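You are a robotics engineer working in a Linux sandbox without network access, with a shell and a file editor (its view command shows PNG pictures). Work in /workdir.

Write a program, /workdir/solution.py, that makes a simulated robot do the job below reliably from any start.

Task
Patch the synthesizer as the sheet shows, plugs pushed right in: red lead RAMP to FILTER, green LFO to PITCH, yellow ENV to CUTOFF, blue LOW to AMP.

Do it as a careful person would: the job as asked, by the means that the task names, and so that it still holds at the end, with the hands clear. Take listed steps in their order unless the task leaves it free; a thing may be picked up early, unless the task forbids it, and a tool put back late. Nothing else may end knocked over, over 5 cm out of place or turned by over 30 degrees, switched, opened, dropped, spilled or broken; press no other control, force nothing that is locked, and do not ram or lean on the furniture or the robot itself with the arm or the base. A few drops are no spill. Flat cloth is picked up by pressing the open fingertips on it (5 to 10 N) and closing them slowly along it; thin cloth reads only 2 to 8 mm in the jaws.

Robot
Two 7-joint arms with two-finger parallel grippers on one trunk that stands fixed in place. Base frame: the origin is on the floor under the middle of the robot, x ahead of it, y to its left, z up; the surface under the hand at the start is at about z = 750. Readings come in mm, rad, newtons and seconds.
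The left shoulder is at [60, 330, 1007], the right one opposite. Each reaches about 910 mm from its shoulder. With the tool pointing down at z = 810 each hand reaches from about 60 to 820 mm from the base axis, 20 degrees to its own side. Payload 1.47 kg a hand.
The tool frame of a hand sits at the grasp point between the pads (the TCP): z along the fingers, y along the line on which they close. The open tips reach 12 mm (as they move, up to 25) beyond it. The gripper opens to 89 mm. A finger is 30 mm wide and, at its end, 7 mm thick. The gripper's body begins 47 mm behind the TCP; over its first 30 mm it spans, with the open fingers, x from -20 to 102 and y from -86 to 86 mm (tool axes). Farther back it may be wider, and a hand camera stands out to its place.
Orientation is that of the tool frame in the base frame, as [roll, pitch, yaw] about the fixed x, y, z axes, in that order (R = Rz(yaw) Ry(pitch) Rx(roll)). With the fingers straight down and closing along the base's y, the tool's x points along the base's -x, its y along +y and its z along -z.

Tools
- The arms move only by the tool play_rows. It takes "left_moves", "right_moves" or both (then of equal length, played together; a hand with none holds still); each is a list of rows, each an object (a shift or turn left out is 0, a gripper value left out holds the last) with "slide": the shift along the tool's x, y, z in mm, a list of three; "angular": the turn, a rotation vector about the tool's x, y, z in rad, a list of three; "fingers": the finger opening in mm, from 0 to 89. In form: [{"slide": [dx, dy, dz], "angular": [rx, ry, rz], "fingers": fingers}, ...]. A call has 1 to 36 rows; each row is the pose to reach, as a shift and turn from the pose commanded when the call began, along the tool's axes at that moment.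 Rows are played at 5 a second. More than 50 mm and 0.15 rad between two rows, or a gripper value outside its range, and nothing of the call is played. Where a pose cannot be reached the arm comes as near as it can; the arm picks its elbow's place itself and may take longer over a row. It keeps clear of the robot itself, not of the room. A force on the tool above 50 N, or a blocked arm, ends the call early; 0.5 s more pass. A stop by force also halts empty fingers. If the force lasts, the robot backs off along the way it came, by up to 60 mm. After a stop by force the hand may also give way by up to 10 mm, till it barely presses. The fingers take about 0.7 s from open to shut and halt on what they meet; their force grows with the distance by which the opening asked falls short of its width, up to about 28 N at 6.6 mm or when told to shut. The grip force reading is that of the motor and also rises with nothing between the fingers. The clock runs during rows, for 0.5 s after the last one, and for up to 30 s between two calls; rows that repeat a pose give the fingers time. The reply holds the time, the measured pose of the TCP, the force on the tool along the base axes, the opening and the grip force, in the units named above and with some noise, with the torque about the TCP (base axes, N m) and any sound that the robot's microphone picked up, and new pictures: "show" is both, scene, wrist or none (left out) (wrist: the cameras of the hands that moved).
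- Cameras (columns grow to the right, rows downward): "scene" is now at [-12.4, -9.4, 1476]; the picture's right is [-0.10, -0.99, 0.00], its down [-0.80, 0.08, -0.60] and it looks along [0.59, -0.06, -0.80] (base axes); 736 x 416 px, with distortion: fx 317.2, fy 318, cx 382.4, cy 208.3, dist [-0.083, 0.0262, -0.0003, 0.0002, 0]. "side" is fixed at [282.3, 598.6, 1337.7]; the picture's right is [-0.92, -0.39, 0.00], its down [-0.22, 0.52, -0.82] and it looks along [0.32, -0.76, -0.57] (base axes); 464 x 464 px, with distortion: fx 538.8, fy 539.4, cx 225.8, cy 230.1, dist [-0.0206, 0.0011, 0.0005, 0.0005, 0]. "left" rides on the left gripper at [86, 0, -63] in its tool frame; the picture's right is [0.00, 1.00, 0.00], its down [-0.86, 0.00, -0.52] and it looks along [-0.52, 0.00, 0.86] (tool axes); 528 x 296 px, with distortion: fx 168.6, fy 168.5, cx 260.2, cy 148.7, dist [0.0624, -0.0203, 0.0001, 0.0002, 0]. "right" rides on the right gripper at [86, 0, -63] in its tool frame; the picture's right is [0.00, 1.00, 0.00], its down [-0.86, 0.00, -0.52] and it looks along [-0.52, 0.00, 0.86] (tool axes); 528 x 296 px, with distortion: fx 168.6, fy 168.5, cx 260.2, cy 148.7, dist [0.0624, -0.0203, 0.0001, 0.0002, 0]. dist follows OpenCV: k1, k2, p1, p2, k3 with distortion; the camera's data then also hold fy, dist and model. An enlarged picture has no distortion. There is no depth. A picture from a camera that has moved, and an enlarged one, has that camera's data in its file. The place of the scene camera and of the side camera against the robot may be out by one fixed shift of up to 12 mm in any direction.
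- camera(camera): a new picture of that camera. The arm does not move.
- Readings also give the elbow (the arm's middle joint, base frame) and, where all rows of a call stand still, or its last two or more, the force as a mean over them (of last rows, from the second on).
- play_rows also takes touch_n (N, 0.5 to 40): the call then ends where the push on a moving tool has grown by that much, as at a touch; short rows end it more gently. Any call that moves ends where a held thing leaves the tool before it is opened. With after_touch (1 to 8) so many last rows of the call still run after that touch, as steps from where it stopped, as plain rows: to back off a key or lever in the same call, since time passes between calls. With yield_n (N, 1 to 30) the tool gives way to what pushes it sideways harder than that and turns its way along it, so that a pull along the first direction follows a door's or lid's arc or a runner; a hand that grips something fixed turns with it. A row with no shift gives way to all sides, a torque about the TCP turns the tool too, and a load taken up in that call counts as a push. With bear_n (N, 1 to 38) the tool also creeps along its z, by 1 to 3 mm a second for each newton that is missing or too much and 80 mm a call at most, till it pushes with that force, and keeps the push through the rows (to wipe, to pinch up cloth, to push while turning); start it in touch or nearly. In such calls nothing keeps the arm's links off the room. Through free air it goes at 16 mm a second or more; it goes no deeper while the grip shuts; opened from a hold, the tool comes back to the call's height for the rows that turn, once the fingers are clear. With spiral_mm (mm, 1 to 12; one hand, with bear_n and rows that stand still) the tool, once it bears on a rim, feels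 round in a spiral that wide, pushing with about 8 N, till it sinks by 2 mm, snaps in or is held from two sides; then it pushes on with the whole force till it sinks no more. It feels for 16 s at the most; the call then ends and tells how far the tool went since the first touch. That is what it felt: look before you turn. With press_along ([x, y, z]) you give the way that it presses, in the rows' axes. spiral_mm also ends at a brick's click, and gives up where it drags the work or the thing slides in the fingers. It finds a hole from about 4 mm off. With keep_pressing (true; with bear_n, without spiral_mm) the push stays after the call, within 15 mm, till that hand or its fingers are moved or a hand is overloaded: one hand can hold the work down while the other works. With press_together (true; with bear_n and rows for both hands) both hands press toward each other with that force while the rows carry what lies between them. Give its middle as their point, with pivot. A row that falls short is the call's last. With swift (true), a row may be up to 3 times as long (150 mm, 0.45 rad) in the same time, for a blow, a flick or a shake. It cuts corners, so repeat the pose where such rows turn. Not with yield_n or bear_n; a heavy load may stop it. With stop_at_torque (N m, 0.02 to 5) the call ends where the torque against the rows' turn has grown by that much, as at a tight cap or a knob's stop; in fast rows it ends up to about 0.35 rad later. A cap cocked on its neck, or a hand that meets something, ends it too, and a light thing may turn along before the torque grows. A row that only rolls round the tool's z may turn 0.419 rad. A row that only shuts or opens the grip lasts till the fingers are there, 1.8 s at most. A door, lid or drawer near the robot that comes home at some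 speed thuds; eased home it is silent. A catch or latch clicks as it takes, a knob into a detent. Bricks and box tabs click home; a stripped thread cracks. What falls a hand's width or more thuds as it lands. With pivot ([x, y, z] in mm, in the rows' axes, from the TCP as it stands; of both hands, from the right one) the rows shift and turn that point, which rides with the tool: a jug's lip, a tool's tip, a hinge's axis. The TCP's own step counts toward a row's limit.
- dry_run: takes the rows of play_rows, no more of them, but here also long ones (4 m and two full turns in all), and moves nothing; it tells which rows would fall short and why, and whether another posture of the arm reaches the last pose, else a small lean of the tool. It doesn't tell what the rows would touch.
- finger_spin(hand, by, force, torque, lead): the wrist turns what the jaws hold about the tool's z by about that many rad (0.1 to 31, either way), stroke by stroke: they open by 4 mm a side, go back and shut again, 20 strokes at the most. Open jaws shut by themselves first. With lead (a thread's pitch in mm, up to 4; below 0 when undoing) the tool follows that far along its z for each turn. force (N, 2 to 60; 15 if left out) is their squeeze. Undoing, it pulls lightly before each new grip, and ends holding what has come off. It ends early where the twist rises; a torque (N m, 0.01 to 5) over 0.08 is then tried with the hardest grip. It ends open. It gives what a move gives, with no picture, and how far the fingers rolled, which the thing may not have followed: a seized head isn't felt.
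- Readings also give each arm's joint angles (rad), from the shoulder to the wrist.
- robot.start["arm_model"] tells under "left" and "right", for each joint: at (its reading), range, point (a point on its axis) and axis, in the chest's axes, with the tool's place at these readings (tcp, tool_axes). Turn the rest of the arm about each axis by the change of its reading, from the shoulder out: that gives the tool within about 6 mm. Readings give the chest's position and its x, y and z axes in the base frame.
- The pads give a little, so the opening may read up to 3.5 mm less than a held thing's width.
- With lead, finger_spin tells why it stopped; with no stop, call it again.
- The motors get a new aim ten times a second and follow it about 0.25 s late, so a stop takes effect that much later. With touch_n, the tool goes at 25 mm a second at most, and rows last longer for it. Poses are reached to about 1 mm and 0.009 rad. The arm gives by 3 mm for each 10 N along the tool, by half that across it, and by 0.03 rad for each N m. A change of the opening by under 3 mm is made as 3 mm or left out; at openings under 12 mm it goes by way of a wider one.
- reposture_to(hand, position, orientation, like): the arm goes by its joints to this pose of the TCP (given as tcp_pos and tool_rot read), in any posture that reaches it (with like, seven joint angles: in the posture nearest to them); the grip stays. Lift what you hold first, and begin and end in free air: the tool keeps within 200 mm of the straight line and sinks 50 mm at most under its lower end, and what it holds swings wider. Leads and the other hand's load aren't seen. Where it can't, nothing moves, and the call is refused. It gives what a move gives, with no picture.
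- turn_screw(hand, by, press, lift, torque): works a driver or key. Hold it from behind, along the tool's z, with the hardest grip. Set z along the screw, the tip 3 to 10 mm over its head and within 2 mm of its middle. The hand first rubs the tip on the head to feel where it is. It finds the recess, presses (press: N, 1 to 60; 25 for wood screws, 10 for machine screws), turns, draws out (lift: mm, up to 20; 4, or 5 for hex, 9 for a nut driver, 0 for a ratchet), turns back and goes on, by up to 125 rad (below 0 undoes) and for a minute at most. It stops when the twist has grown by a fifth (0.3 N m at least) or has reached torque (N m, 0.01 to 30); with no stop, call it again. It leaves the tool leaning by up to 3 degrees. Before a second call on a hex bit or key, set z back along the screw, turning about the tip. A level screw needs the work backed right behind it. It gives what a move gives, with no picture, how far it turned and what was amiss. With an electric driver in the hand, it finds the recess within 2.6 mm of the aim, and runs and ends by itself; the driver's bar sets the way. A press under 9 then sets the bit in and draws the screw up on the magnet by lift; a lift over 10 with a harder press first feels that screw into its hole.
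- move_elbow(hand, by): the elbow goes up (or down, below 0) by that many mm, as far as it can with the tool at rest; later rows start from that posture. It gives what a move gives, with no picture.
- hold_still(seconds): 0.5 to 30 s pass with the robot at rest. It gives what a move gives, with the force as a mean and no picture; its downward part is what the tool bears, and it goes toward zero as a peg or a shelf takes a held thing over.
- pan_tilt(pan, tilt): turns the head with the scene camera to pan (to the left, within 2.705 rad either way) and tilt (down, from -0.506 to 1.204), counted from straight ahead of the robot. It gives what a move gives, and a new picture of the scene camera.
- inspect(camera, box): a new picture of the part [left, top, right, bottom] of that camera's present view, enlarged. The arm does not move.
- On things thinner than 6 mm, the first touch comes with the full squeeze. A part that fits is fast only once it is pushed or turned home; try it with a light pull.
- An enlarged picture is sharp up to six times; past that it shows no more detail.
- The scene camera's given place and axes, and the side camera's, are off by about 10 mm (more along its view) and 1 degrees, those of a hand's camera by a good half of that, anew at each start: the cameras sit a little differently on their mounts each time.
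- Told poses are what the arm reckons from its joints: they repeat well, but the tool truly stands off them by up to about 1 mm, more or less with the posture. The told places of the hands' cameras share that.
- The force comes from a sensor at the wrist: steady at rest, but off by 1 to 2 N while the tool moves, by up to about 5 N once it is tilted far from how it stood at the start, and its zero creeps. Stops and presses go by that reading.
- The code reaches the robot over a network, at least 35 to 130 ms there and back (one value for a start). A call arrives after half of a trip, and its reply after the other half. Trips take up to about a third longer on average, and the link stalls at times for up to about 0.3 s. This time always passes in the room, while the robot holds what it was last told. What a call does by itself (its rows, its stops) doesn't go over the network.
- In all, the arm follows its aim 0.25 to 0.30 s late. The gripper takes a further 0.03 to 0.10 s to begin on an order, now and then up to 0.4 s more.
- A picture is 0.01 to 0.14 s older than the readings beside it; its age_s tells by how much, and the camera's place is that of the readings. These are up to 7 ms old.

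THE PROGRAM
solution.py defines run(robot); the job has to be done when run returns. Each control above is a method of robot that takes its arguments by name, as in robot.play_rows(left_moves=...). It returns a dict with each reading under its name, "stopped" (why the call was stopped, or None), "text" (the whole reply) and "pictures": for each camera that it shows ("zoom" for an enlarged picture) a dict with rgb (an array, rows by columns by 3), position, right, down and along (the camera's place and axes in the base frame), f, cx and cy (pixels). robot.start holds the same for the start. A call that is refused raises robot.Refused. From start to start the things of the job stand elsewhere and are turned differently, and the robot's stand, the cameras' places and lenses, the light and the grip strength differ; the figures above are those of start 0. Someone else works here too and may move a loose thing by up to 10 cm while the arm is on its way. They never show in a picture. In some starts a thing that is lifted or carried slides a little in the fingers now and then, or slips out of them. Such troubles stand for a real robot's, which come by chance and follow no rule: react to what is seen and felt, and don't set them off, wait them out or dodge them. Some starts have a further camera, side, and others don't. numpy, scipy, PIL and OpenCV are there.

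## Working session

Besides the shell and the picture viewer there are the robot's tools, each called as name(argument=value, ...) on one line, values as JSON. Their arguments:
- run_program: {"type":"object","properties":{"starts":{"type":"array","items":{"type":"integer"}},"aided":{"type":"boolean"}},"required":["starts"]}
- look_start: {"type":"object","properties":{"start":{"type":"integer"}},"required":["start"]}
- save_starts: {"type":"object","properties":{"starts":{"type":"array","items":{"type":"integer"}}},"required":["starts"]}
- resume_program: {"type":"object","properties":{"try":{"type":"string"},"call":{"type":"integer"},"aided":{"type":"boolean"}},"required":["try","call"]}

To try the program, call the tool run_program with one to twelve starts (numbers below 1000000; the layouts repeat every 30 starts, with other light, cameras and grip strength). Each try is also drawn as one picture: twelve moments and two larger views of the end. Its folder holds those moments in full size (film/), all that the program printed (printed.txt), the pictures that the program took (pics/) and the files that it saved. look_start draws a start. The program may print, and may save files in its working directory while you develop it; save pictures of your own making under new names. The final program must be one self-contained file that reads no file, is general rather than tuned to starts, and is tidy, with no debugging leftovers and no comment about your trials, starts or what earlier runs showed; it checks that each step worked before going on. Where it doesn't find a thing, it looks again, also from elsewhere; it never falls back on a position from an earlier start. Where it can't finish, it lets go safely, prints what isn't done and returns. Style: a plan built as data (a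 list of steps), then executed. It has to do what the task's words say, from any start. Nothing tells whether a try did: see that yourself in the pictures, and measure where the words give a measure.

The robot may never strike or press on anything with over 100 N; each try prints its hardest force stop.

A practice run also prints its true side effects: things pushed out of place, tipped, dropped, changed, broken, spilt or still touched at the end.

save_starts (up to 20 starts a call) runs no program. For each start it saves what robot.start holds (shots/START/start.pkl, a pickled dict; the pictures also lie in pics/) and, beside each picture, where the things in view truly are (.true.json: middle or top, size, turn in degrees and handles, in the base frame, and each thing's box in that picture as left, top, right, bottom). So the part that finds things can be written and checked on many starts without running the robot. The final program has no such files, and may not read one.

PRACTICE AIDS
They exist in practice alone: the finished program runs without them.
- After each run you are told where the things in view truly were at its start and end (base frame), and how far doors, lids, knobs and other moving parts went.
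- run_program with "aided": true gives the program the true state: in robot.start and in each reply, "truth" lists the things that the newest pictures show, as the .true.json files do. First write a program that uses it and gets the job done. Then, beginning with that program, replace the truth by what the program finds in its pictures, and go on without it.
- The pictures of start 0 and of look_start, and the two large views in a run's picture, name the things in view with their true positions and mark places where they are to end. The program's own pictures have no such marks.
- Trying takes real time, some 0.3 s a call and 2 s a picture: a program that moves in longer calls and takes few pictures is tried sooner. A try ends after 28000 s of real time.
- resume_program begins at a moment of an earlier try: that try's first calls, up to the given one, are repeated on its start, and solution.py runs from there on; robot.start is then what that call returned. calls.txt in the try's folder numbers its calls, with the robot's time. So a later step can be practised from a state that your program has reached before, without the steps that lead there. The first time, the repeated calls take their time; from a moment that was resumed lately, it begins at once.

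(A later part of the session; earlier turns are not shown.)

View /workdir/runs/052_start1055/film.png

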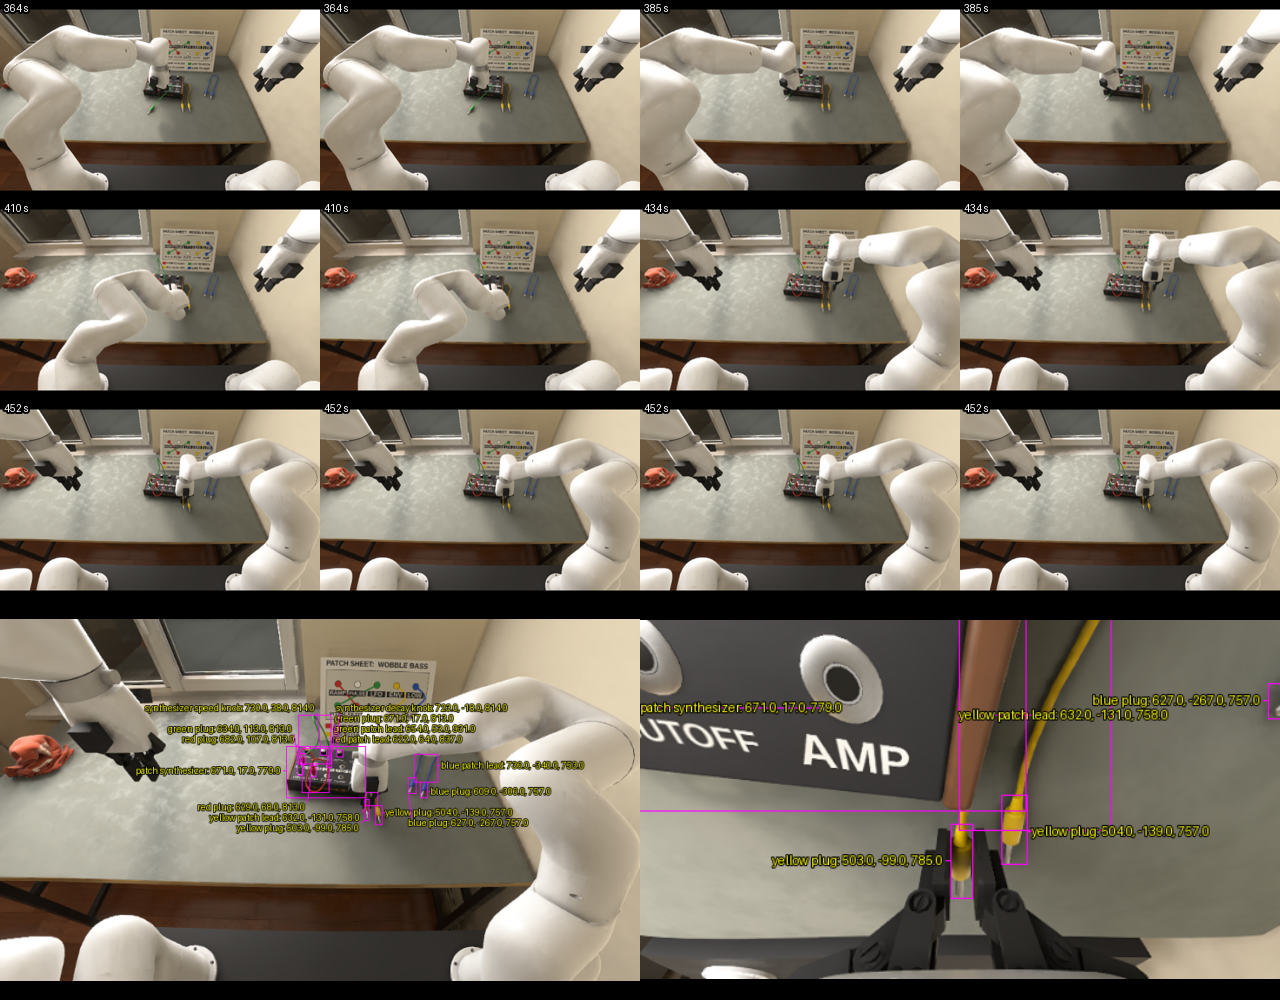

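run_program(starts=[1062,1063,1064,1065,1066,1067,1068,1069,1070,1071,1072,1073], aided=false)

```text
start 1062: the program ran to its end; ended at 761 s after 322 calls; force stops 0; side effects: none; picture: runs/056_start1062/film.png
truly, at the start (base frame, mm): red patch lead middle [554.0, 142.0, 753.0]; red plug middle [457.0, 228.0, 757.0], turned 62.0 degrees; red plug middle [433.0, 195.0, 757.0], turned 57.0 degrees; green patch lead middle [587.0, 100.0, 755.0]; green plug middle [460.0, 138.0, 757.0], turned 80.0 degrees; green plug middle [457.0, 97.0, 757.0], turned 82.0 degrees; yellow patch lead middle [545.0, -347.0, 759.0]; yellow plug middle [445.0, -263.0, 757.0], turned 59.0 degrees; yellow plug middle [423.0, -299.0, 757.0], turned 59.0 degrees; blue patch lead middle [661.0, -281.0, 753.0]; blue plug middle [545.0, -343.0, 757.0], turned 127.0 degrees; blue plug middle [571.0, -376.0, 757.0], turned 127.0 degrees; synthesizer tune knob middle [614.0, 9.0, 814.0], turned to 135.0 degrees (shut 0.0, open 270.0); synthesizer speed knob middle [611.0, -47.0, 814.0], turned to 135.0 degrees (shut 0.0, open 270.0); patch synthesizer middle [554.0, -72.0, 779.0], turned -93.0 degrees; synthesizer level knob middle [605.0, -159.0, 814.0], turned to 135.0 degrees (shut 0.0, open 270.0)
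truly, at the end (base frame, mm): red patch lead middle [595.0, -24.0, 882.0]; red plug middle [509.0, -25.0, 813.0], turned -1.0 degrees; red plug middle [559.0, 18.0, 813.0], turned 61.0 degrees; green patch lead middle [595.0, -38.0, 879.0]; green plug middle [511.0, 20.0, 813.0], turned -16.0 degrees; green plug middle [554.0, -72.0, 813.0], turned 155.0 degrees; yellow patch lead middle [552.0, -55.0, 890.0]; yellow plug middle [504.0, -115.0, 813.0], turned -169.0 degrees; yellow plug middle [552.0, -117.0, 813.0], turned -76.0 degrees; blue patch lead middle [513.0, -100.0, 903.0]; blue plug middle [549.0, -162.0, 813.0], turned 111.0 degrees; blue plug middle [501.0, -160.0, 813.0], turned -159.0 degrees
truly, parts that move: synthesizer tune knob turns from 0 (shut) to 270 (open) degrees: 135 at the start, 135 to 135 on the way, 135 at the end; synthesizer speed knob turns from 0 (shut) to 270 (open) degrees: 135 at the start, 135 to 135 on the way, 135 at the end; synthesizer level knob turns from 0 (shut) to 270 (open) degrees: 135 at the start, 135 to 135 on the way, 135 at the end; synthesizer decay knob turns from 0 (shut) to 270 (open) degrees: 135 at the start, 135 to 135 on the way, 135 at the end
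The synthesizer is patched.

start 1063: the program ran to its end; ended at 909 s after 388 calls; force stops 0; side effects: none; picture: runs/056_start1063/film.png
truly, at the start (base frame, mm): red patch lead middle [699.0, 147.0, 753.0]; red plug middle [591.0, 222.0, 757.0], turned 65.0 degrees; red plug middle [573.0, 184.0, 757.0], turned 65.0 degrees; green patch lead middle [539.0, 77.0, 762.0]; green plug middle [425.0, 126.0, 757.0], turned 72.0 degrees; green plug middle [411.0, 84.0, 757.0], turned 72.0 degrees; yellow patch lead middle [701.0, -260.0, 753.0]; yellow plug middle [587.0, -247.0, 757.0], turned 102.0 degrees; yellow plug middle [595.0, -288.0, 757.0], turned 102.0 degrees; blue patch lead middle [621.0, -320.0, 753.0]; blue plug middle [492.0, -317.0, 757.0], turned 126.0 degrees; blue plug middle [517.0, -351.0, 757.0], turned 126.0 degrees; synthesizer tune knob middle [555.0, 5.0, 814.0], turned to 135.0 degrees (shut 0.0, open 270.0); synthesizer speed knob middle [558.0, -51.0, 814.0], turned to 135.0 degrees (shut 0.0, open 270.0); synthesizer level knob middle [563.0, -163.0, 814.0], turned to 135.0 degrees (shut 0.0, open 270.0); synthesizer decay knob middle [560.0, -107.0, 814.0], turned to 135.0 degrees (shut 0.0, open 270.0)
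truly, at the end (base frame, mm): red patch lead middle [518.0, -60.0, 894.0]; red plug middle [499.0, 8.0, 813.0], turned -47.0 degrees; red plug middle [453.0, -39.0, 813.0], turned -1.0 degrees; green patch lead middle [526.0, -69.0, 899.0]; green plug middle [451.0, 6.0, 813.0], turned -21.0 degrees; green plug middle [503.0, -82.0, 813.0], turned -55.0 degrees; yellow patch lead middle [443.0, -101.0, 856.0]; yellow plug middle [457.0, -129.0, 813.0], turned -164.0 degrees; yellow plug middle [505.0, -127.0, 813.0], turned 17.0 degrees; blue patch lead middle [461.0, -141.0, 862.0]; blue plug middle [507.0, -172.0, 813.0], turned 93.0 degrees; blue plug middle [459.0, -174.0, 813.0], turned -157.0 degrees; synthesizer level knob middle [563.0, -163.0, 814.0], turned to 135.0 degrees (shut 0.0, open 270.0)
truly, parts that move: synthesizer tune knob turns from 0 (shut) to 270 (open) degrees: 135 at the start, 135 to 135 on the way, 135 at the end; synthesizer speed knob turns from 0 (shut) to 270 (open) degrees: 135 at the start, 135 to 135 on the way, 135 at the end; synthesizer level knob turns from 0 (shut) to 270 (open) degrees: 135 at the start, 135 to 135 on the way, 135 at the end; synthesizer decay knob turns from 0 (shut) to 270 (open) degrees: 135 at the start, 135 to 135 on the way, 135 at the end
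push a yellow plug into ENV: the yellow plug did not snap into ENV
The synthesizer is patched.

start 1064: the program ran to its end; ended at 817 s after 349 calls; force stops 0; side effects: none; picture: runs/056_start1064/film.png
truly, at the start (base frame, mm): red patch lead middle [706.0, 242.0, 754.0]; red plug middle [598.0, 317.0, 757.0], turned 64.0 degrees; red plug middle [580.0, 280.0, 757.0], turned 65.0 degrees; green patch lead middle [736.0, 203.0, 754.0]; green plug middle [608.0, 230.0, 757.0], turned 87.0 degrees; green plug middle [605.0, 189.0, 757.0], turned 87.0 degrees; yellow patch lead middle [557.0, -127.0, 755.0]; yellow plug middle [454.0, -62.0, 757.0], turned 111.0 degrees; yellow plug middle [469.0, -101.0, 757.0], turned 111.0 degrees; blue patch lead middle [596.0, -183.0, 753.0]; blue plug middle [465.0, -195.0, 757.0], turned 105.0 degrees; blue plug middle [476.0, -236.0, 757.0], turned 105.0 degrees; synthesizer level knob middle [670.0, -55.0, 814.0], turned to 135.0 degrees (shut 0.0, open 270.0); synthesizer tune knob middle [668.0, 113.0, 814.0], turned to 135.0 degrees (shut 0.0, open 270.0); synthesizer decay knob middle [669.0, 1.0, 814.0], turned to 135.0 degrees (shut 0.0, open 270.0); patch synthesizer middle [613.0, 28.0, 779.0], turned -89.0 degrees
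truly, at the end (base frame, mm): red patch lead middle [643.0, 88.0, 899.0]; red plug middle [563.0, 74.0, 813.0], turned 8.0 degrees; red plug middle [610.0, 120.0, 813.0], turned 66.0 degrees; green patch lead middle [645.0, 73.0, 900.0]; green plug middle [563.0, 119.0, 813.0], turned 0.0 degrees; green plug middle [612.0, 30.0, 813.0], turned 162.0 degrees; yellow patch lead middle [616.0, 32.0, 878.0]; yellow plug middle [564.0, -16.0, 813.0], turned -169.0 degrees; yellow plug middle [612.0, -15.0, 813.0], turned -96.0 degrees; blue patch lead middle [607.0, 6.0, 887.0]; blue plug middle [565.0, -61.0, 813.0], turned -180.0 degrees; blue plug middle [613.0, -61.0, 813.0], turned -108.0 degrees
truly, parts that move: synthesizer level knob turns from 0 (shut) to 270 (open) degrees: 135 at the start, 135 to 135 on the way, 135 at the end; synthesizer tune knob turns from 0 (shut) to 270 (open) degrees: 135 at the start, 135 to 135 on the way, 135 at the end; synthesizer decay knob turns from 0 (shut) to 270 (open) degrees: 135 at the start, 135 to 135 on the way, 135 at the end; synthesizer speed knob turns from 0 (shut) to 270 (open) degrees: 135 at the start, 135 to 135 on the way, 135 at the end
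push a yellow plug into ENV: a finger came down on something beside the plug
The synthesizer is patched.

start 1065: the program ran to its end; ended at 756 s after 320 calls; force stops 0; side effects: none; picture: runs/056_start1065/film.png
truly, at the start (base frame, mm): red patch lead middle [765.0, 300.0, 753.0]; red plug middle [642.0, 252.0, 757.0], turned 120.0 degrees; red plug middle [664.0, 216.0, 757.0], turned 120.0 degrees; green patch lead middle [741.0, 117.0, 753.0]; green plug middle [610.0, 121.0, 757.0], turned 97.0 degrees; green plug middle [615.0, 80.0, 757.0], turned 97.0 degrees; yellow patch lead middle [636.0, -250.0, 753.0]; yellow plug middle [509.0, -216.0, 757.0], turned 84.0 degrees; yellow plug middle [505.0, -258.0, 757.0], turned 84.0 degrees; blue patch lead middle [795.0, -438.0, 753.0]; blue plug middle [694.0, -353.0, 757.0], turned 59.0 degrees; blue plug middle [672.0, -389.0, 757.0], turned 59.0 degrees; synthesizer tune knob middle [734.0, 0.0, 814.0], turned to 135.0 degrees (shut 0.0, open 270.0); patch synthesizer middle [675.0, -82.0, 779.0], turned -92.0 degrees; synthesizer level knob middle [728.0, -168.0, 814.0], turned to 135.0 degrees (shut 0.0, open 270.0); synthesizer speed knob middle [732.0, -56.0, 814.0], turned to 135.0 degrees (shut 0.0, open 270.0)
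truly, at the end (base frame, mm): red patch lead middle [693.0, -70.0, 880.0]; red plug middle [629.0, -36.0, 813.0], turned 13.0 degrees; red plug middle [678.0, 8.0, 813.0], turned 71.0 degrees; green patch lead middle [715.0, -27.0, 896.0]; green plug middle [630.0, 9.0, 813.0], turned 13.0 degrees; green plug middle [675.0, -82.0, 813.0], turned 158.0 degrees; yellow patch lead middle [652.0, -59.0, 892.0]; yellow plug middle [674.0, -127.0, 813.0], turned 115.0 degrees; yellow plug middle [626.0, -126.0, 813.0], turned -178.0 degrees; blue patch lead middle [648.0, -105.0, 893.0]; blue plug middle [672.0, -172.0, 813.0], turned 134.0 degrees; blue plug middle [624.0, -171.0, 813.0], turned -178.0 degrees
truly, parts that move: synthesizer tune knob turns from 0 (shut) to 270 (open) degrees: 135 at the start, 135 to 135 on the way, 135 at the end; synthesizer level knob turns from 0 (shut) to 270 (open) degrees: 135 at the start, 135 to 135 on the way, 135 at the end; synthesizer speed knob turns from 0 (shut) to 270 (open) degrees: 135 at the start, 135 to 135 on the way, 135 at the end; synthesizer decay knob turns from 0 (shut) to 270 (open) degrees: 135 at the start, 135 to 135 on the way, 135 at the end
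The synthesizer is patched.

start 1066: the program ran to its end; ended at 767 s after 357 calls; force stops 0; side effects: none; picture: runs/056_start1066/film.png
truly, at the start (base frame, mm): red patch lead middle [824.0, 201.0, 753.0]; red plug middle [736.0, 299.0, 757.0], turned 52.0 degrees; red plug middle [710.0, 266.0, 757.0], turned 52.0 degrees; green patch lead middle [775.0, 126.0, 753.0]; green plug middle [657.0, 184.0, 757.0], turned 73.0 degrees; green plug middle [644.0, 144.0, 757.0], turned 73.0 degrees; yellow patch lead middle [757.0, -214.0, 753.0]; yellow plug middle [626.0, -199.0, 757.0], turned 93.0 degrees; yellow plug middle [628.0, -241.0, 757.0], turned 94.0 degrees; blue patch lead middle [611.0, -258.0, 753.0]; blue plug middle [481.0, -275.0, 757.0], turned 107.0 degrees; blue plug middle [493.0, -315.0, 757.0], turned 107.0 degrees; synthesizer tune knob middle [675.0, 63.0, 814.0], turned to 135.0 degrees (shut 0.0, open 270.0); synthesizer speed knob middle [683.0, 8.0, 814.0], turned to 135.0 degrees (shut 0.0, open 270.0); patch synthesizer middle [632.0, -28.0, 779.0], turned -82.0 degrees; synthesizer decay knob middle [691.0, -48.0, 814.0], turned to 135.0 degrees (shut 0.0, open 270.0)
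truly, at the end (base frame, mm): red patch lead middle [649.0, 48.0, 848.0]; red plug middle [619.0, 61.0, 813.0], turned -97.0 degrees; red plug middle [578.0, 10.0, 813.0], turned 130.0 degrees; green patch lead middle [653.0, 29.0, 909.0]; green plug middle [572.0, 54.0, 813.0], turned 5.0 degrees; green plug middle [632.0, -28.0, 813.0], turned 171.0 degrees; yellow patch lead middle [566.0, -14.0, 868.0]; yellow plug middle [586.0, -112.0, 813.0], turned 56.0 degrees; yellow plug middle [591.0, -79.0, 812.0], turned 117.0 degrees; blue patch lead middle [611.0, -258.0, 753.0]; blue plug middle [481.0, -275.0, 757.0], turned 107.0 degrees; blue plug middle [493.0, -315.0, 757.0], turned 107.0 degrees
truly, parts that move: synthesizer tune knob turns from 0 (shut) to 270 (open) degrees: 135 at the start, 135 to 135 on the way, 135 at the end; synthesizer speed knob turns from 0 (shut) to 270 (open) degrees: 135 at the start, 135 to 135 on the way, 135 at the end; synthesizer decay knob turns from 0 (shut) to 270 (open) degrees: 135 at the start, 135 to 135 on the way, 135 at the end; synthesizer level knob turns from 0 (shut) to 270 (open) degrees: 135 at the start, 135 to 135 on the way, 135 at the end
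push a yellow plug into CUTOFF: a finger came down on something beside the plug
push a yellow plug into CUTOFF: the lead slipped out of the right hand
push a yellow plug into ENV: the right hand met something on its way
push a yellow plug into ENV: a finger came down on something beside the plug
push a yellow plug into ENV: the left hand cannot reach its goal
push a yellow plug into ENV: the left hand cannot reach its goal
push a yellow plug into ENV: the left hand cannot reach its goal
push a yellow plug into ENV: the left hand cannot reach its goal
push a yellow plug into ENV: the left hand cannot reach its goal
push a yellow plug into ENV: the left hand cannot reach its goal
push a yellow plug into ENV: the left hand cannot reach its goal
push a yellow plug into ENV: the left hand cannot reach its goal
push a yellow plug into ENV: the left hand cannot reach its goal
push a yellow plug into ENV: the left hand cannot reach its goal
push a yellow plug into ENV: the left hand cannot reach its goal
push a yellow plug into ENV: the left hand cannot reach its goal
push a yellow plug into ENV: the left hand cannot reach its goal
push a yellow plug into ENV: the left hand cannot reach its goal
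Not done: push a yellow plug into ENV; push a blue plug into AMP; push a blue plug into LOW

start 1067: the program ran to its end; ended at 794 s after 334 calls; force stops 0; side effects: none; picture: runs/056_start1067/film.png
truly, at the start (base frame, mm): red patch lead middle [621.0, 180.0, 753.0]; red plug middle [490.0, 178.0, 757.0], turned 100.0 degrees; red plug middle [497.0, 137.0, 757.0], turned 100.0 degrees; green patch lead middle [649.0, 30.0, 753.0]; green plug middle [517.0, 39.0, 758.0], turned 96.0 degrees; green plug middle [522.0, -3.0, 758.0], turned 95.0 degrees; yellow patch lead middle [594.0, -134.0, 801.0]; yellow plug middle [492.0, -164.0, 757.0], turned 106.0 degrees; yellow plug middle [504.0, -205.0, 757.0], turned 106.0 degrees; blue patch lead middle [709.0, -273.0, 753.0]; blue plug middle [590.0, -329.0, 757.0], turned 125.0 degrees; blue plug middle [614.0, -364.0, 757.0], turned 125.0 degrees; synthesizer tune knob middle [738.0, 9.0, 814.0], turned to 135.0 degrees (shut 0.0, open 270.0); synthesizer speed knob middle [739.0, -47.0, 814.0], turned to 135.0 degrees (shut 0.0, open 270.0); patch synthesizer middle [684.0, -76.0, 779.0], turned -89.0 degrees; synthesizer decay knob middle [740.0, -103.0, 814.0], turned to 135.0 degrees (shut 0.0, open 270.0)
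truly, at the end (base frame, mm): red patch lead middle [709.0, -52.0, 879.0]; red plug middle [682.0, 13.0, 813.0], turned -114.0 degrees; red plug middle [635.0, -33.0, 813.0], turned 16.0 degrees; green patch lead middle [663.0, -41.0, 926.0]; green plug middle [683.0, -77.0, 813.0], turned 31.0 degrees; green plug middle [634.0, 12.0, 813.0], turned 17.0 degrees; yellow patch lead middle [595.0, -122.0, 865.0]; yellow plug middle [684.0, -122.0, 813.0], turned 119.0 degrees; yellow plug middle [636.0, -123.0, 813.0], turned 130.0 degrees; blue patch lead middle [642.0, -107.0, 899.0]; blue plug middle [685.0, -167.0, 813.0], turned 118.0 degrees; blue plug middle [637.0, -168.0, 813.0], turned -177.0 degrees
truly, parts that move: synthesizer tune knob turns from 0 (shut) to 270 (open) degrees: 135 at the start, 135 to 135 on the way, 135 at the end; synthesizer speed knob turns from 0 (shut) to 270 (open) degrees: 135 at the start, 135 to 135 on the way, 135 at the end; synthesizer decay knob turns from 0 (shut) to 270 (open) degrees: 135 at the start, 135 to 135 on the way, 135 at the end; synthesizer level knob turns from 0 (shut) to 270 (open) degrees: 135 at the start, 135 to 135 on the way, 135 at the end
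The synthesizer is patched.

start 1068: the program ran to its end; ended at 995 s after 422 calls; force stops 0; side effects: none; picture: runs/056_start1068/film.png
truly, at the start (base frame, mm): red patch lead middle [569.0, 178.0, 753.0]; red plug middle [458.0, 250.0, 757.0], turned 66.0 degrees; red plug middle [441.0, 211.0, 757.0], turned 66.0 degrees; green patch lead middle [553.0, 179.0, 756.0]; green plug middle [466.0, 152.0, 757.0], turned 70.0 degrees; green plug middle [452.0, 113.0, 757.0], turned 70.0 degrees; yellow patch lead middle [767.0, -136.0, 773.0]; yellow plug middle [678.0, -155.0, 757.0], turned 103.0 degrees; yellow plug middle [687.0, -196.0, 757.0], turned 103.0 degrees; blue patch lead middle [735.0, -262.0, 753.0]; blue plug middle [612.0, -276.0, 757.0], turned 102.0 degrees; blue plug middle [620.0, -317.0, 757.0], turned 102.0 degrees; synthesizer tune knob middle [666.0, 95.0, 814.0], turned to 135.0 degrees (shut 0.0, open 270.0); synthesizer speed knob middle [665.0, 39.0, 814.0], turned to 135.0 degrees (shut 0.0, open 270.0); patch synthesizer middle [608.0, 13.0, 779.0], turned -92.0 degrees; synthesizer level knob middle [661.0, -73.0, 814.0], turned to 135.0 degrees (shut 0.0, open 270.0)
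truly, at the end (base frame, mm): red patch lead middle [629.0, 40.0, 901.0]; red plug middle [559.0, 58.0, 813.0], turned 1.0 degrees; red plug middle [608.0, 102.0, 813.0], turned 5.0 degrees; green patch lead middle [592.0, 58.0, 830.0]; green plug middle [560.0, 103.0, 813.0], turned -1.0 degrees; green plug middle [606.0, 12.0, 813.0], turned 116.0 degrees; yellow patch lead middle [591.0, -21.0, 893.0]; yellow plug middle [605.0, -33.0, 813.0], turned 172.0 degrees; yellow plug middle [557.0, -32.0, 813.0], turned 49.0 degrees; blue patch lead middle [517.0, -52.0, 886.0]; blue plug middle [556.0, -77.0, 813.0], turned -162.0 degrees; blue plug middle [604.0, -78.0, 813.0], turned -36.0 degrees
truly, parts that move: synthesizer tune knob turns from 0 (shut) to 270 (open) degrees: 135 at the start, 135 to 135 on the way, 135 at the end; synthesizer speed knob turns from 0 (shut) to 270 (open) degrees: 135 at the start, 135 to 135 on the way, 135 at the end; synthesizer level knob turns from 0 (shut) to 270 (open) degrees: 135 at the start, 135 to 135 on the way, 135 at the end; synthesizer decay knob turns from 0 (shut) to 270 (open) degrees: 135 at the start, 135 to 135 on the way, 135 at the end
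push a yellow plug into ENV: the fingers shut to 0.0 mm, which is not a plug's barrel
push a blue plug into LOW: the lead slipped out of the right hand
The synthesizer is patched.

start 1069: the program ran to its end; ended at 774 s after 322 calls; force stops 0; side effects: none; picture: runs/056_start1069/film.png
truly, at the start (base frame, mm): red patch lead middle [507.0, 155.0, 753.0]; red plug middle [381.0, 137.0, 757.0], turned 100.0 degrees; red plug middle [388.0, 96.0, 757.0], turned 100.0 degrees; green patch lead middle [692.0, 68.0, 753.0]; green plug middle [578.0, 134.0, 757.0], turned 69.0 degrees; green plug middle [563.0, 95.0, 757.0], turned 69.0 degrees; yellow patch lead middle [598.0, -265.0, 753.0]; yellow plug middle [467.0, -248.0, 757.0], turned 92.0 degrees; yellow plug middle [468.0, -290.0, 757.0], turned 92.0 degrees; blue patch lead middle [697.0, -423.0, 753.0]; blue plug middle [598.0, -336.0, 757.0], turned 58.0 degrees; blue plug middle [576.0, -372.0, 757.0], turned 58.0 degrees; synthesizer level knob middle [582.0, -172.0, 814.0], turned to 135.0 degrees (shut 0.0, open 270.0); synthesizer decay knob middle [590.0, -116.0, 814.0], turned to 135.0 degrees (shut 0.0, open 270.0); patch synthesizer middle [538.0, -81.0, 779.0], turned -98.0 degrees; synthesizer tune knob middle [606.0, -5.0, 814.0], turned to 135.0 degrees (shut 0.0, open 270.0)
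truly, at the end (base frame, mm): red patch lead middle [490.0, -39.0, 836.0]; red plug middle [551.0, 8.0, 813.0], turned -132.0 degrees; red plug middle [497.0, -29.0, 813.0], turned -8.0 degrees; green patch lead middle [578.0, -31.0, 905.0]; green plug middle [504.0, 15.0, 813.0], turned -4.0 degrees; green plug middle [538.0, -81.0, 813.0], turned 158.0 degrees; yellow patch lead middle [516.0, -55.0, 893.0]; yellow plug middle [532.0, -125.0, 813.0], turned 89.0 degrees; yellow plug middle [485.0, -118.0, 813.0], turned -176.0 degrees; blue patch lead middle [518.0, -100.0, 893.0]; blue plug middle [478.0, -163.0, 813.0], turned -162.0 degrees; blue plug middle [526.0, -170.0, 813.0], turned -142.0 degrees; synthesizer level knob middle [582.0, -172.0, 814.0], turned to 135.0 degrees (shut 0.0, open 270.0)
truly, parts that move: synthesizer level knob turns from 0 (shut) to 270 (open) degrees: 135 at the start, 135 to 135 on the way, 135 at the end; synthesizer decay knob turns from 0 (shut) to 270 (open) degrees: 135 at the start, 135 to 135 on the way, 135 at the end; synthesizer tune knob turns from 0 (shut) to 270 (open) degrees: 135 at the start, 135 to 135 on the way, 135 at the end; synthesizer speed knob turns from 0 (shut) to 270 (open) degrees: 135 at the start, 135 to 135 on the way, 135 at the end
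The synthesizer is patched.

start 1070: the program ran to its end; ended at 763 s after 342 calls; force stops 0; side effects: none; picture: runs/056_start1070/film.png
truly, at the start (base frame, mm): red patch lead middle [707.0, 194.0, 753.0]; red plug middle [606.0, 278.0, 757.0], turned 60.0 degrees; red plug middle [584.0, 242.0, 757.0], turned 60.0 degrees; green patch lead middle [596.0, 143.0, 753.0]; green plug middle [468.0, 172.0, 757.0], turned 86.0 degrees; green plug middle [465.0, 131.0, 757.0], turned 86.0 degrees; yellow patch lead middle [664.0, -216.0, 753.0]; yellow plug middle [536.0, -198.0, 757.0], turned 90.0 degrees; yellow plug middle [536.0, -239.0, 757.0], turned 90.0 degrees; blue patch lead middle [502.0, -273.0, 753.0]; blue plug middle [391.0, -204.0, 757.0], turned 67.0 degrees; blue plug middle [374.0, -243.0, 757.0], turned 67.0 degrees; synthesizer tune knob middle [589.0, 42.0, 814.0], turned to 135.0 degrees (shut 0.0, open 270.0); synthesizer speed knob middle [588.0, -14.0, 814.0], turned to 135.0 degrees (shut 0.0, open 270.0); patch synthesizer middle [532.0, -42.0, 779.0], turned -91.0 degrees; synthesizer decay knob middle [587.0, -70.0, 814.0], turned to 135.0 degrees (shut 0.0, open 270.0)
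truly, at the end (base frame, mm): red patch lead middle [516.0, 97.0, 826.0]; red plug middle [533.0, 48.0, 813.0], turned -51.0 degrees; red plug middle [484.0, 4.0, 813.0], turned -11.0 degrees; green patch lead middle [555.0, 9.0, 917.0]; green plug middle [485.0, 49.0, 813.0], turned -3.0 degrees; green plug middle [532.0, -42.0, 813.0], turned 152.0 degrees; yellow patch lead middle [513.0, -26.0, 902.0]; yellow plug middle [483.0, -86.0, 813.0], turned 176.0 degrees; yellow plug middle [531.0, -86.0, 813.0], turned -43.0 degrees; blue patch lead middle [504.0, -72.0, 908.0]; blue plug middle [531.0, -131.0, 813.0], turned 137.0 degrees; blue plug middle [483.0, -131.0, 813.0], turned -163.0 degrees
truly, parts that move: synthesizer tune knob turns from 0 (shut) to 270 (open) degrees: 135 at the start, 135 to 135 on the way, 135 at the end; synthesizer speed knob turns from 0 (shut) to 270 (open) degrees: 135 at the start, 135 to 135 on the way, 135 at the end; synthesizer decay knob turns from 0 (shut) to 270 (open) degrees: 135 at the start, 135 to 135 on the way, 135 at the end; synthesizer level knob turns from 0 (shut) to 270 (open) degrees: 135 at the start, 135 to 135 on the way, 135 at the end
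push a green plug into PITCH: a finger came down on something beside the plug
The synthesizer is patched.

start 1071: the program ran to its end; ended at 935 s after 409 calls; force stops 0; side effects: none; picture: runs/056_start1071/film.png
truly, at the start (base frame, mm): red patch lead middle [810.0, 238.0, 753.0]; red plug middle [699.0, 308.0, 757.0], turned 67.0 degrees; red plug middle [682.0, 270.0, 757.0], turned 67.0 degrees; green patch lead middle [619.0, 233.0, 753.0]; green plug middle [498.0, 209.0, 757.0], turned 111.0 degrees; green plug middle [514.0, 171.0, 757.0], turned 111.0 degrees; yellow patch lead middle [634.0, -160.0, 753.0]; yellow plug middle [511.0, -114.0, 757.0], turned 79.0 degrees; yellow plug middle [503.0, -155.0, 757.0], turned 79.0 degrees; blue patch lead middle [812.0, -193.0, 756.0]; blue plug middle [740.0, -209.0, 757.0], turned 97.0 degrees; blue plug middle [746.0, -251.0, 757.0], turned 97.0 degrees; synthesizer level knob middle [708.0, -64.0, 814.0], turned to 135.0 degrees (shut 0.0, open 270.0); synthesizer decay knob middle [708.0, -8.0, 814.0], turned to 135.0 degrees (shut 0.0, open 270.0); patch synthesizer middle [652.0, 20.0, 779.0], turned -90.0 degrees
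truly, at the end (base frame, mm): red patch lead middle [677.0, 41.0, 887.0]; red plug middle [604.0, 65.0, 813.0], turned 108.0 degrees; red plug middle [652.0, 110.0, 813.0], turned 113.0 degrees; green patch lead middle [684.0, 59.0, 908.0]; green plug middle [604.0, 110.0, 813.0], turned 14.0 degrees; green plug middle [652.0, 20.0, 813.0], turned 131.0 degrees; yellow patch lead middle [627.0, 43.0, 891.0]; yellow plug middle [652.0, -25.0, 813.0], turned 122.0 degrees; yellow plug middle [604.0, -25.0, 813.0], turned -172.0 degrees; blue patch lead middle [604.0, -83.0, 869.0]; blue plug middle [652.0, -70.0, 813.0], turned -133.0 degrees; blue plug middle [604.0, -70.0, 813.0], turned -139.0 degrees
truly, parts that move: synthesizer level knob turns from 0 (shut) to 270 (open) degrees: 135 at the start, 135 to 135 on the way, 135 at the end; synthesizer decay knob turns from 0 (shut) to 270 (open) degrees: 135 at the start, 135 to 135 on the way, 135 at the end; synthesizer tune knob turns from 0 (shut) to 270 (open) degrees: 135 at the start, 135 to 135 on the way, 135 at the end; synthesizer speed knob turns from 0 (shut) to 270 (open) degrees: 135 at the start, 135 to 135 on the way, 135 at the end
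push a blue plug into LOW: the hand's camera does not show the plug where it was seen
push a blue plug into LOW: the hand's camera does not show the plug where it was seen
The synthesizer is patched.

start 1072: the program ran to its end; ended at 753 s after 322 calls; force stops 0; side effects: none; picture: runs/056_start1072/film.png
truly, at the start (base frame, mm): red patch lead middle [674.0, 320.0, 753.0]; red plug middle [548.0, 281.0, 757.0], turned 116.0 degrees; red plug middle [567.0, 244.0, 757.0], turned 116.0 degrees; green patch lead middle [707.0, 148.0, 753.0]; green plug middle [579.0, 176.0, 757.0], turned 87.0 degrees; green plug middle [577.0, 134.0, 757.0], turned 87.0 degrees; yellow patch lead middle [664.0, -218.0, 753.0]; yellow plug middle [537.0, -186.0, 757.0], turned 85.0 degrees; yellow plug middle [533.0, -227.0, 757.0], turned 85.0 degrees; blue patch lead middle [701.0, -295.0, 754.0]; blue plug middle [609.0, -304.0, 757.0], turned 76.0 degrees; blue plug middle [598.0, -344.0, 757.0], turned 76.0 degrees; synthesizer level knob middle [591.0, -113.0, 814.0], turned to 135.0 degrees (shut 0.0, open 270.0); synthesizer decay knob middle [596.0, -57.0, 814.0], turned to 135.0 degrees (shut 0.0, open 270.0); synthesizer tune knob middle [604.0, 55.0, 814.0], turned to 135.0 degrees (shut 0.0, open 270.0); patch synthesizer middle [542.0, -25.0, 779.0], turned -94.0 degrees
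truly, at the end (base frame, mm): red patch lead middle [580.0, 17.0, 886.0]; red plug middle [497.0, 24.0, 813.0], turned -15.0 degrees; red plug middle [548.0, 65.0, 813.0], turned 110.0 degrees; green patch lead middle [581.0, 4.0, 883.0]; green plug middle [501.0, 68.0, 813.0], turned -14.0 degrees; green plug middle [542.0, -25.0, 813.0], turned 157.0 degrees; yellow patch lead middle [518.0, 0.0, 890.0]; yellow plug middle [538.0, -70.0, 813.0], turned 116.0 degrees; yellow plug middle [491.0, -66.0, 813.0], turned -177.0 degrees; blue patch lead middle [487.0, -96.0, 901.0]; blue plug middle [487.0, -111.0, 813.0], turned -175.0 degrees; blue plug middle [535.0, -115.0, 812.0], turned -93.0 degrees
truly, parts that move: synthesizer level knob turns from 0 (shut) to 270 (open) degrees: 135 at the start, 135 to 135 on the way, 135 at the end; synthesizer decay knob turns from 0 (shut) to 270 (open) degrees: 135 at the start, 135 to 135 on the way, 135 at the end; synthesizer tune knob turns from 0 (shut) to 270 (open) degrees: 135 at the start, 135 to 135 on the way, 135 at the end; synthesizer speed knob turns from 0 (shut) to 270 (open) degrees: 135 at the start, 135 to 135 on the way, 135 at the end
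The synthesizer is patched.

start 1073: the program ran to its end; ended at 777 s after 336 calls; force stops 0; side effects: none; picture: runs/056_start1073/film.png
truly, at the start (base frame, mm): red patch lead middle [786.0, 112.0, 753.0]; red plug middle [667.0, 168.0, 757.0], turned 74.0 degrees; red plug middle [656.0, 128.0, 757.0], turned 74.0 degrees; green patch lead middle [589.0, 16.0, 753.0]; green plug middle [471.0, 52.0, 757.0], turned 69.0 degrees; green plug middle [456.0, 13.0, 757.0], turned 69.0 degrees; yellow patch lead middle [579.0, -246.0, 753.0]; yellow plug middle [450.0, -220.0, 758.0], turned 87.0 degrees; yellow plug middle [448.0, -261.0, 757.0], turned 87.0 degrees; blue patch lead middle [750.0, -390.0, 753.0]; blue plug middle [647.0, -422.0, 757.0], turned 103.0 degrees; blue plug middle [657.0, -462.0, 757.0], turned 103.0 degrees; synthesizer tune knob middle [677.0, -53.0, 814.0], turned to 135.0 degrees (shut 0.0, open 270.0); synthesizer speed knob middle [675.0, -109.0, 814.0], turned to 135.0 degrees (shut 0.0, open 270.0); patch synthesizer middle [618.0, -135.0, 779.0], turned -92.0 degrees; synthesizer level knob middle [671.0, -221.0, 814.0], turned to 135.0 degrees (shut 0.0, open 270.0)
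truly, at the end (base frame, mm): red patch lead middle [635.0, -118.0, 886.0]; red plug middle [570.0, -87.0, 813.0], turned 6.0 degrees; red plug middle [619.0, -44.0, 813.0], turned 83.0 degrees; green patch lead middle [658.0, -79.0, 867.0]; green plug middle [572.0, -42.0, 813.0], turned 8.0 degrees; green plug middle [616.0, -133.0, 813.0], turned 149.0 degrees; yellow patch lead middle [630.0, -124.0, 890.0]; yellow plug middle [567.0, -177.0, 813.0], turned -176.0 degrees; yellow plug middle [615.0, -178.0, 813.0], turned -103.0 degrees; blue patch lead middle [560.0, -179.0, 895.0]; blue plug middle [613.0, -223.0, 813.0], turned 118.0 degrees; blue plug middle [565.0, -222.0, 813.0], turned -178.0 degrees
truly, parts that move: synthesizer tune knob turns from 0 (shut) to 270 (open) degrees: 135 at the start, 135 to 135 on the way, 135 at the end; synthesizer speed knob turns from 0 (shut) to 270 (open) degrees: 135 at the start, 135 to 135 on the way, 135 at the end; synthesizer level knob turns from 0 (shut) to 270 (open) degrees: 135 at the start, 135 to 135 on the way, 135 at the end; synthesizer decay knob turns from 0 (shut) to 270 (open) degrees: 135 at the start, 135 to 135 on the way, 135 at the end
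The synthesizer is patched.
```

View /workdir/runs/056_start1066/film.png

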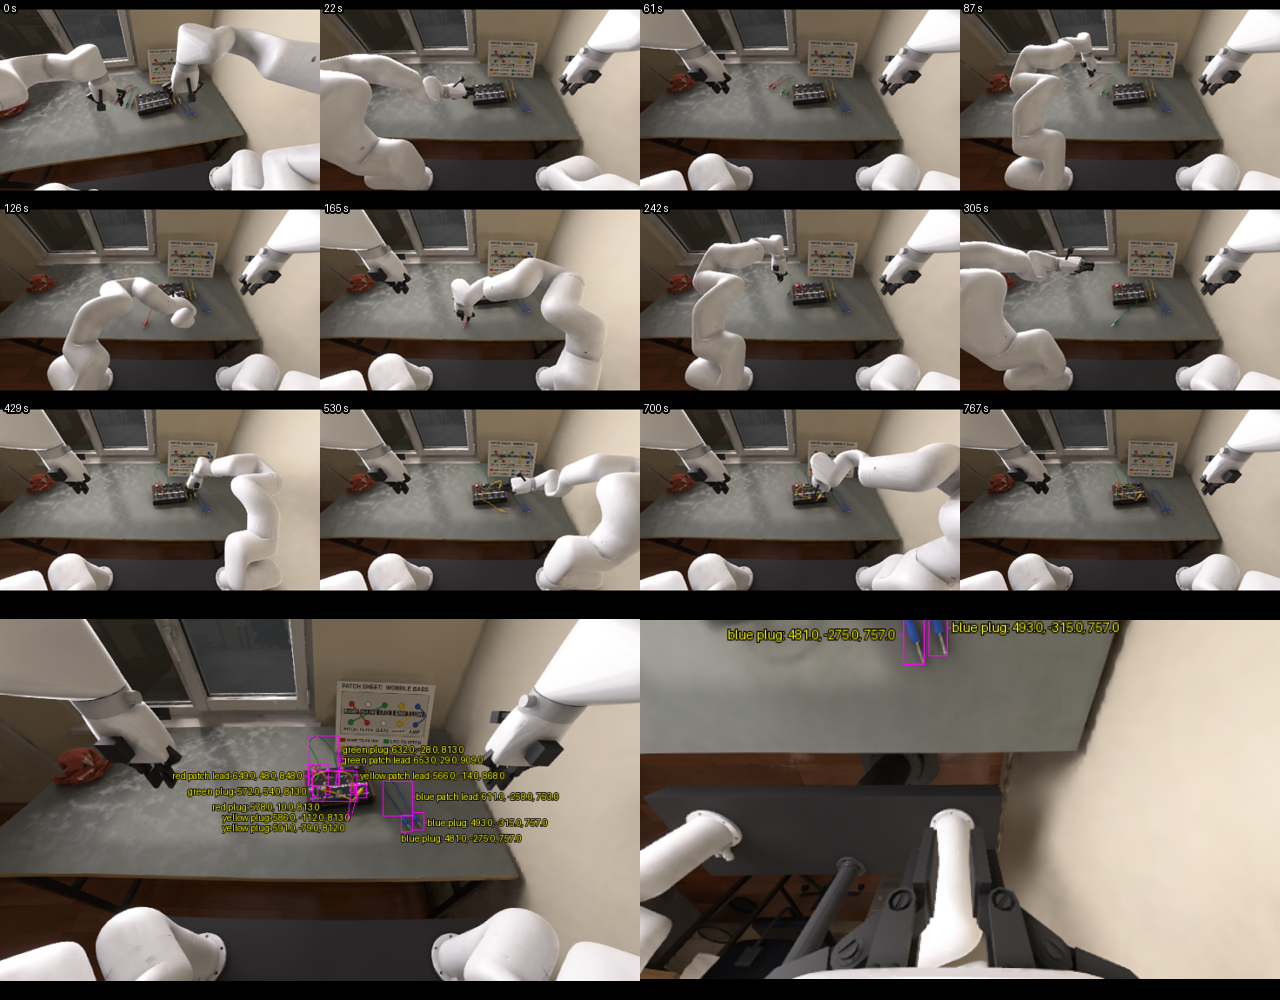

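```bash
cd /workdir; awk 'NR>185{printf "%s:%s:%s  ", $1,$2,$4; if (NR%7==0) print ""}' runs/056_start1066/calls.txt; echo; ls runs/056_start1066/pics | grep png | sort -n | tail -55 | tr '\n' ' '
```

```text
186:393.0:play_rows  187:395.5:play_rows  188:407.7:play_rows  189:410.0:reposture_to  
190:410.7:play_rows  191:410.8:inspect  192:411.3:inspect  193:415.4:reposture_to  194:416.1:play_rows  195:416.2:inspect  196:417.8:play_rows  
197:417.8:inspect  198:419.6:play_rows  199:421.2:play_rows  200:424.6:play_rows  201:424.7:inspect  202:426.5:play_rows  203:429.3:play_rows  
204:430.2:play_rows  205:431.8:play_rows  206:437.4:play_rows  207:442.6:play_rows  208:447.8:play_rows  209:452.2:play_rows  210:455.7:reposture_to  
211:456.5:play_rows  212:458.7:play_rows  213:461.5:play_rows  214:464.1:play_rows  215:465.9:reposture_to  216:466.6:play_rows  217:466.7:inspect  
218:466.8:inspect  219:469.7:play_rows  220:470.9:play_rows  221:473.3:play_rows  222:476.7:play_rows  223:482.0:play_rows  224:483.6:play_rows  
225:485.4:play_rows  226:491.6:play_rows  227:497.7:play_rows  228:501.2:reposture_to  229:502.0:play_rows  230:502.1:inspect  231:502.5:inspect  
232:506.4:reposture_to  233:507.9:reposture_to  234:508.6:play_rows  235:510.0:play_rows  236:515.2:play_rows  237:517.3:play_rows  238:518.9:play_rows  
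239:524.1:play_rows  240:529.7:play_rows  241:534.9:play_rows  242:540.1:play_rows  243:542.3:play_rows  244:544.6:reposture_to  245:545.4:play_rows  
246:547.6:play_rows  247:550.4:play_rows  248:552.9:play_rows  249:556.1:reposture_to  250:557.0:play_rows  251:560.2:play_rows  252:564.6:play_rows  
253:565.6:play_rows  254:567.2:play_rows  255:579.5:play_rows  256:581.2:reposture_to  257:582.0:play_rows  258:582.1:inspect  259:582.5:inspect  
260:586.7:reposture_to  261:587.5:play_rows  262:587.5:inspect  263:588.9:play_rows  264:589.0:inspect  265:590.9:play_rows  266:592.3:play_rows  
267:595.7:play_rows  268:595.7:inspect  269:598.3:play_rows  270:601.2:play_rows  271:602.2:play_rows  272:603.7:play_rows  273:609.4:play_rows  
274:614.7:play_rows  275:619.9:play_rows  276:624.6:play_rows  277:626.9:reposture_to  278:627.7:play_rows  279:629.8:play_rows  280:632.6:play_rows  
281:635.2:play_rows  282:638.4:reposture_to  283:639.1:play_rows  284:639.2:inspect  285:639.3:inspect  286:642.3:play_rows  287:643.5:play_rows  
288:646.7:play_rows  289:664.7:play_rows  290:672.9:play_rows  291:674.4:play_rows  292:676.2:play_rows  293:682.4:play_rows  294:688.5:play_rows  
295:692.2:reposture_to  296:693.0:play_rows  297:693.1:inspect  298:693.5:inspect  299:697.9:reposture_to  300:698.6:play_rows  301:698.7:inspect  
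302:700.1:play_rows  303:700.1:inspect  304:702.1:play_rows  305:703.5:play_rows  306:707.0:play_rows  307:707.0:inspect  308:709.0:play_rows  
309:718.4:play_rows  310:721.7:reposture_to  311:722.5:play_rows  312:722.6:inspect  313:723.0:inspect  314:727.0:reposture_to  315:727.9:play_rows  
316:727.9:inspect  317:729.3:play_rows  318:729.4:inspect  319:731.5:play_rows  320:732.9:play_rows  321:736.4:play_rows  322:736.5:inspect  
323:738.3:play_rows  324:739.7:play_rows  325:749.3:play_rows  326:752.6:reposture_to  327:753.4:play_rows  328:753.4:inspect  329:753.8:inspect  
330:754.4:inspect  331:754.8:inspect  332:755.3:inspect  333:755.7:inspect  334:756.2:inspect  335:756.7:inspect  336:757.2:inspect  
337:757.7:inspect  338:758.1:inspect  339:758.7:inspect  340:759.2:inspect  341:759.6:inspect  342:760.2:inspect  343:760.6:inspect  
344:761.1:inspect  345:761.6:inspect  346:762.1:inspect  347:762.5:inspect  348:763.0:inspect  349:763.5:inspect  350:764.0:inspect  
351:764.4:inspect  352:764.9:inspect  353:765.3:inspect  354:765.8:inspect  355:766.2:inspect  356:766.8:inspect  357:767.2:inspect  

230_zoom.png 233_zoom.png 235_zoom.png 239_zoom.png 257_zoom.png 258_zoom.png 272_zoom.png 273_zoom.png 302_zoom.png 303_zoom.png 306_zoom.png 308_zoom.png 313_zoom.png 330_zoom.png 331_zoom.png 344_zoom.png 345_zoom.png 348_zoom.png 351_zoom.png 355_zoom.png 360_zoom.png 361_zoom.png 364_zoom.png 366_zoom.png 370_zoom.png 377_zoom.png 378_zoom.png 379_zoom.png 380_zoom.png 381_zoom.png 382_zoom.png 383_zoom.png 384_zoom.png 385_zoom.png 386_zoom.png 387_zoom.png 388_zoom.png 389_zoom.png 390_zoom.png 391_zoom.png 392_zoom.png 393_zoom.png 394_zoom.png 395_zoom.png 396_zoom.png 397_zoom.png 398_zoom.png 399_zoom.png 400_zoom.png 401_zoom.png 402_zoom.png 403_zoom.png 404_zoom.png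 405_zoom.png 406_zoom.png 
```

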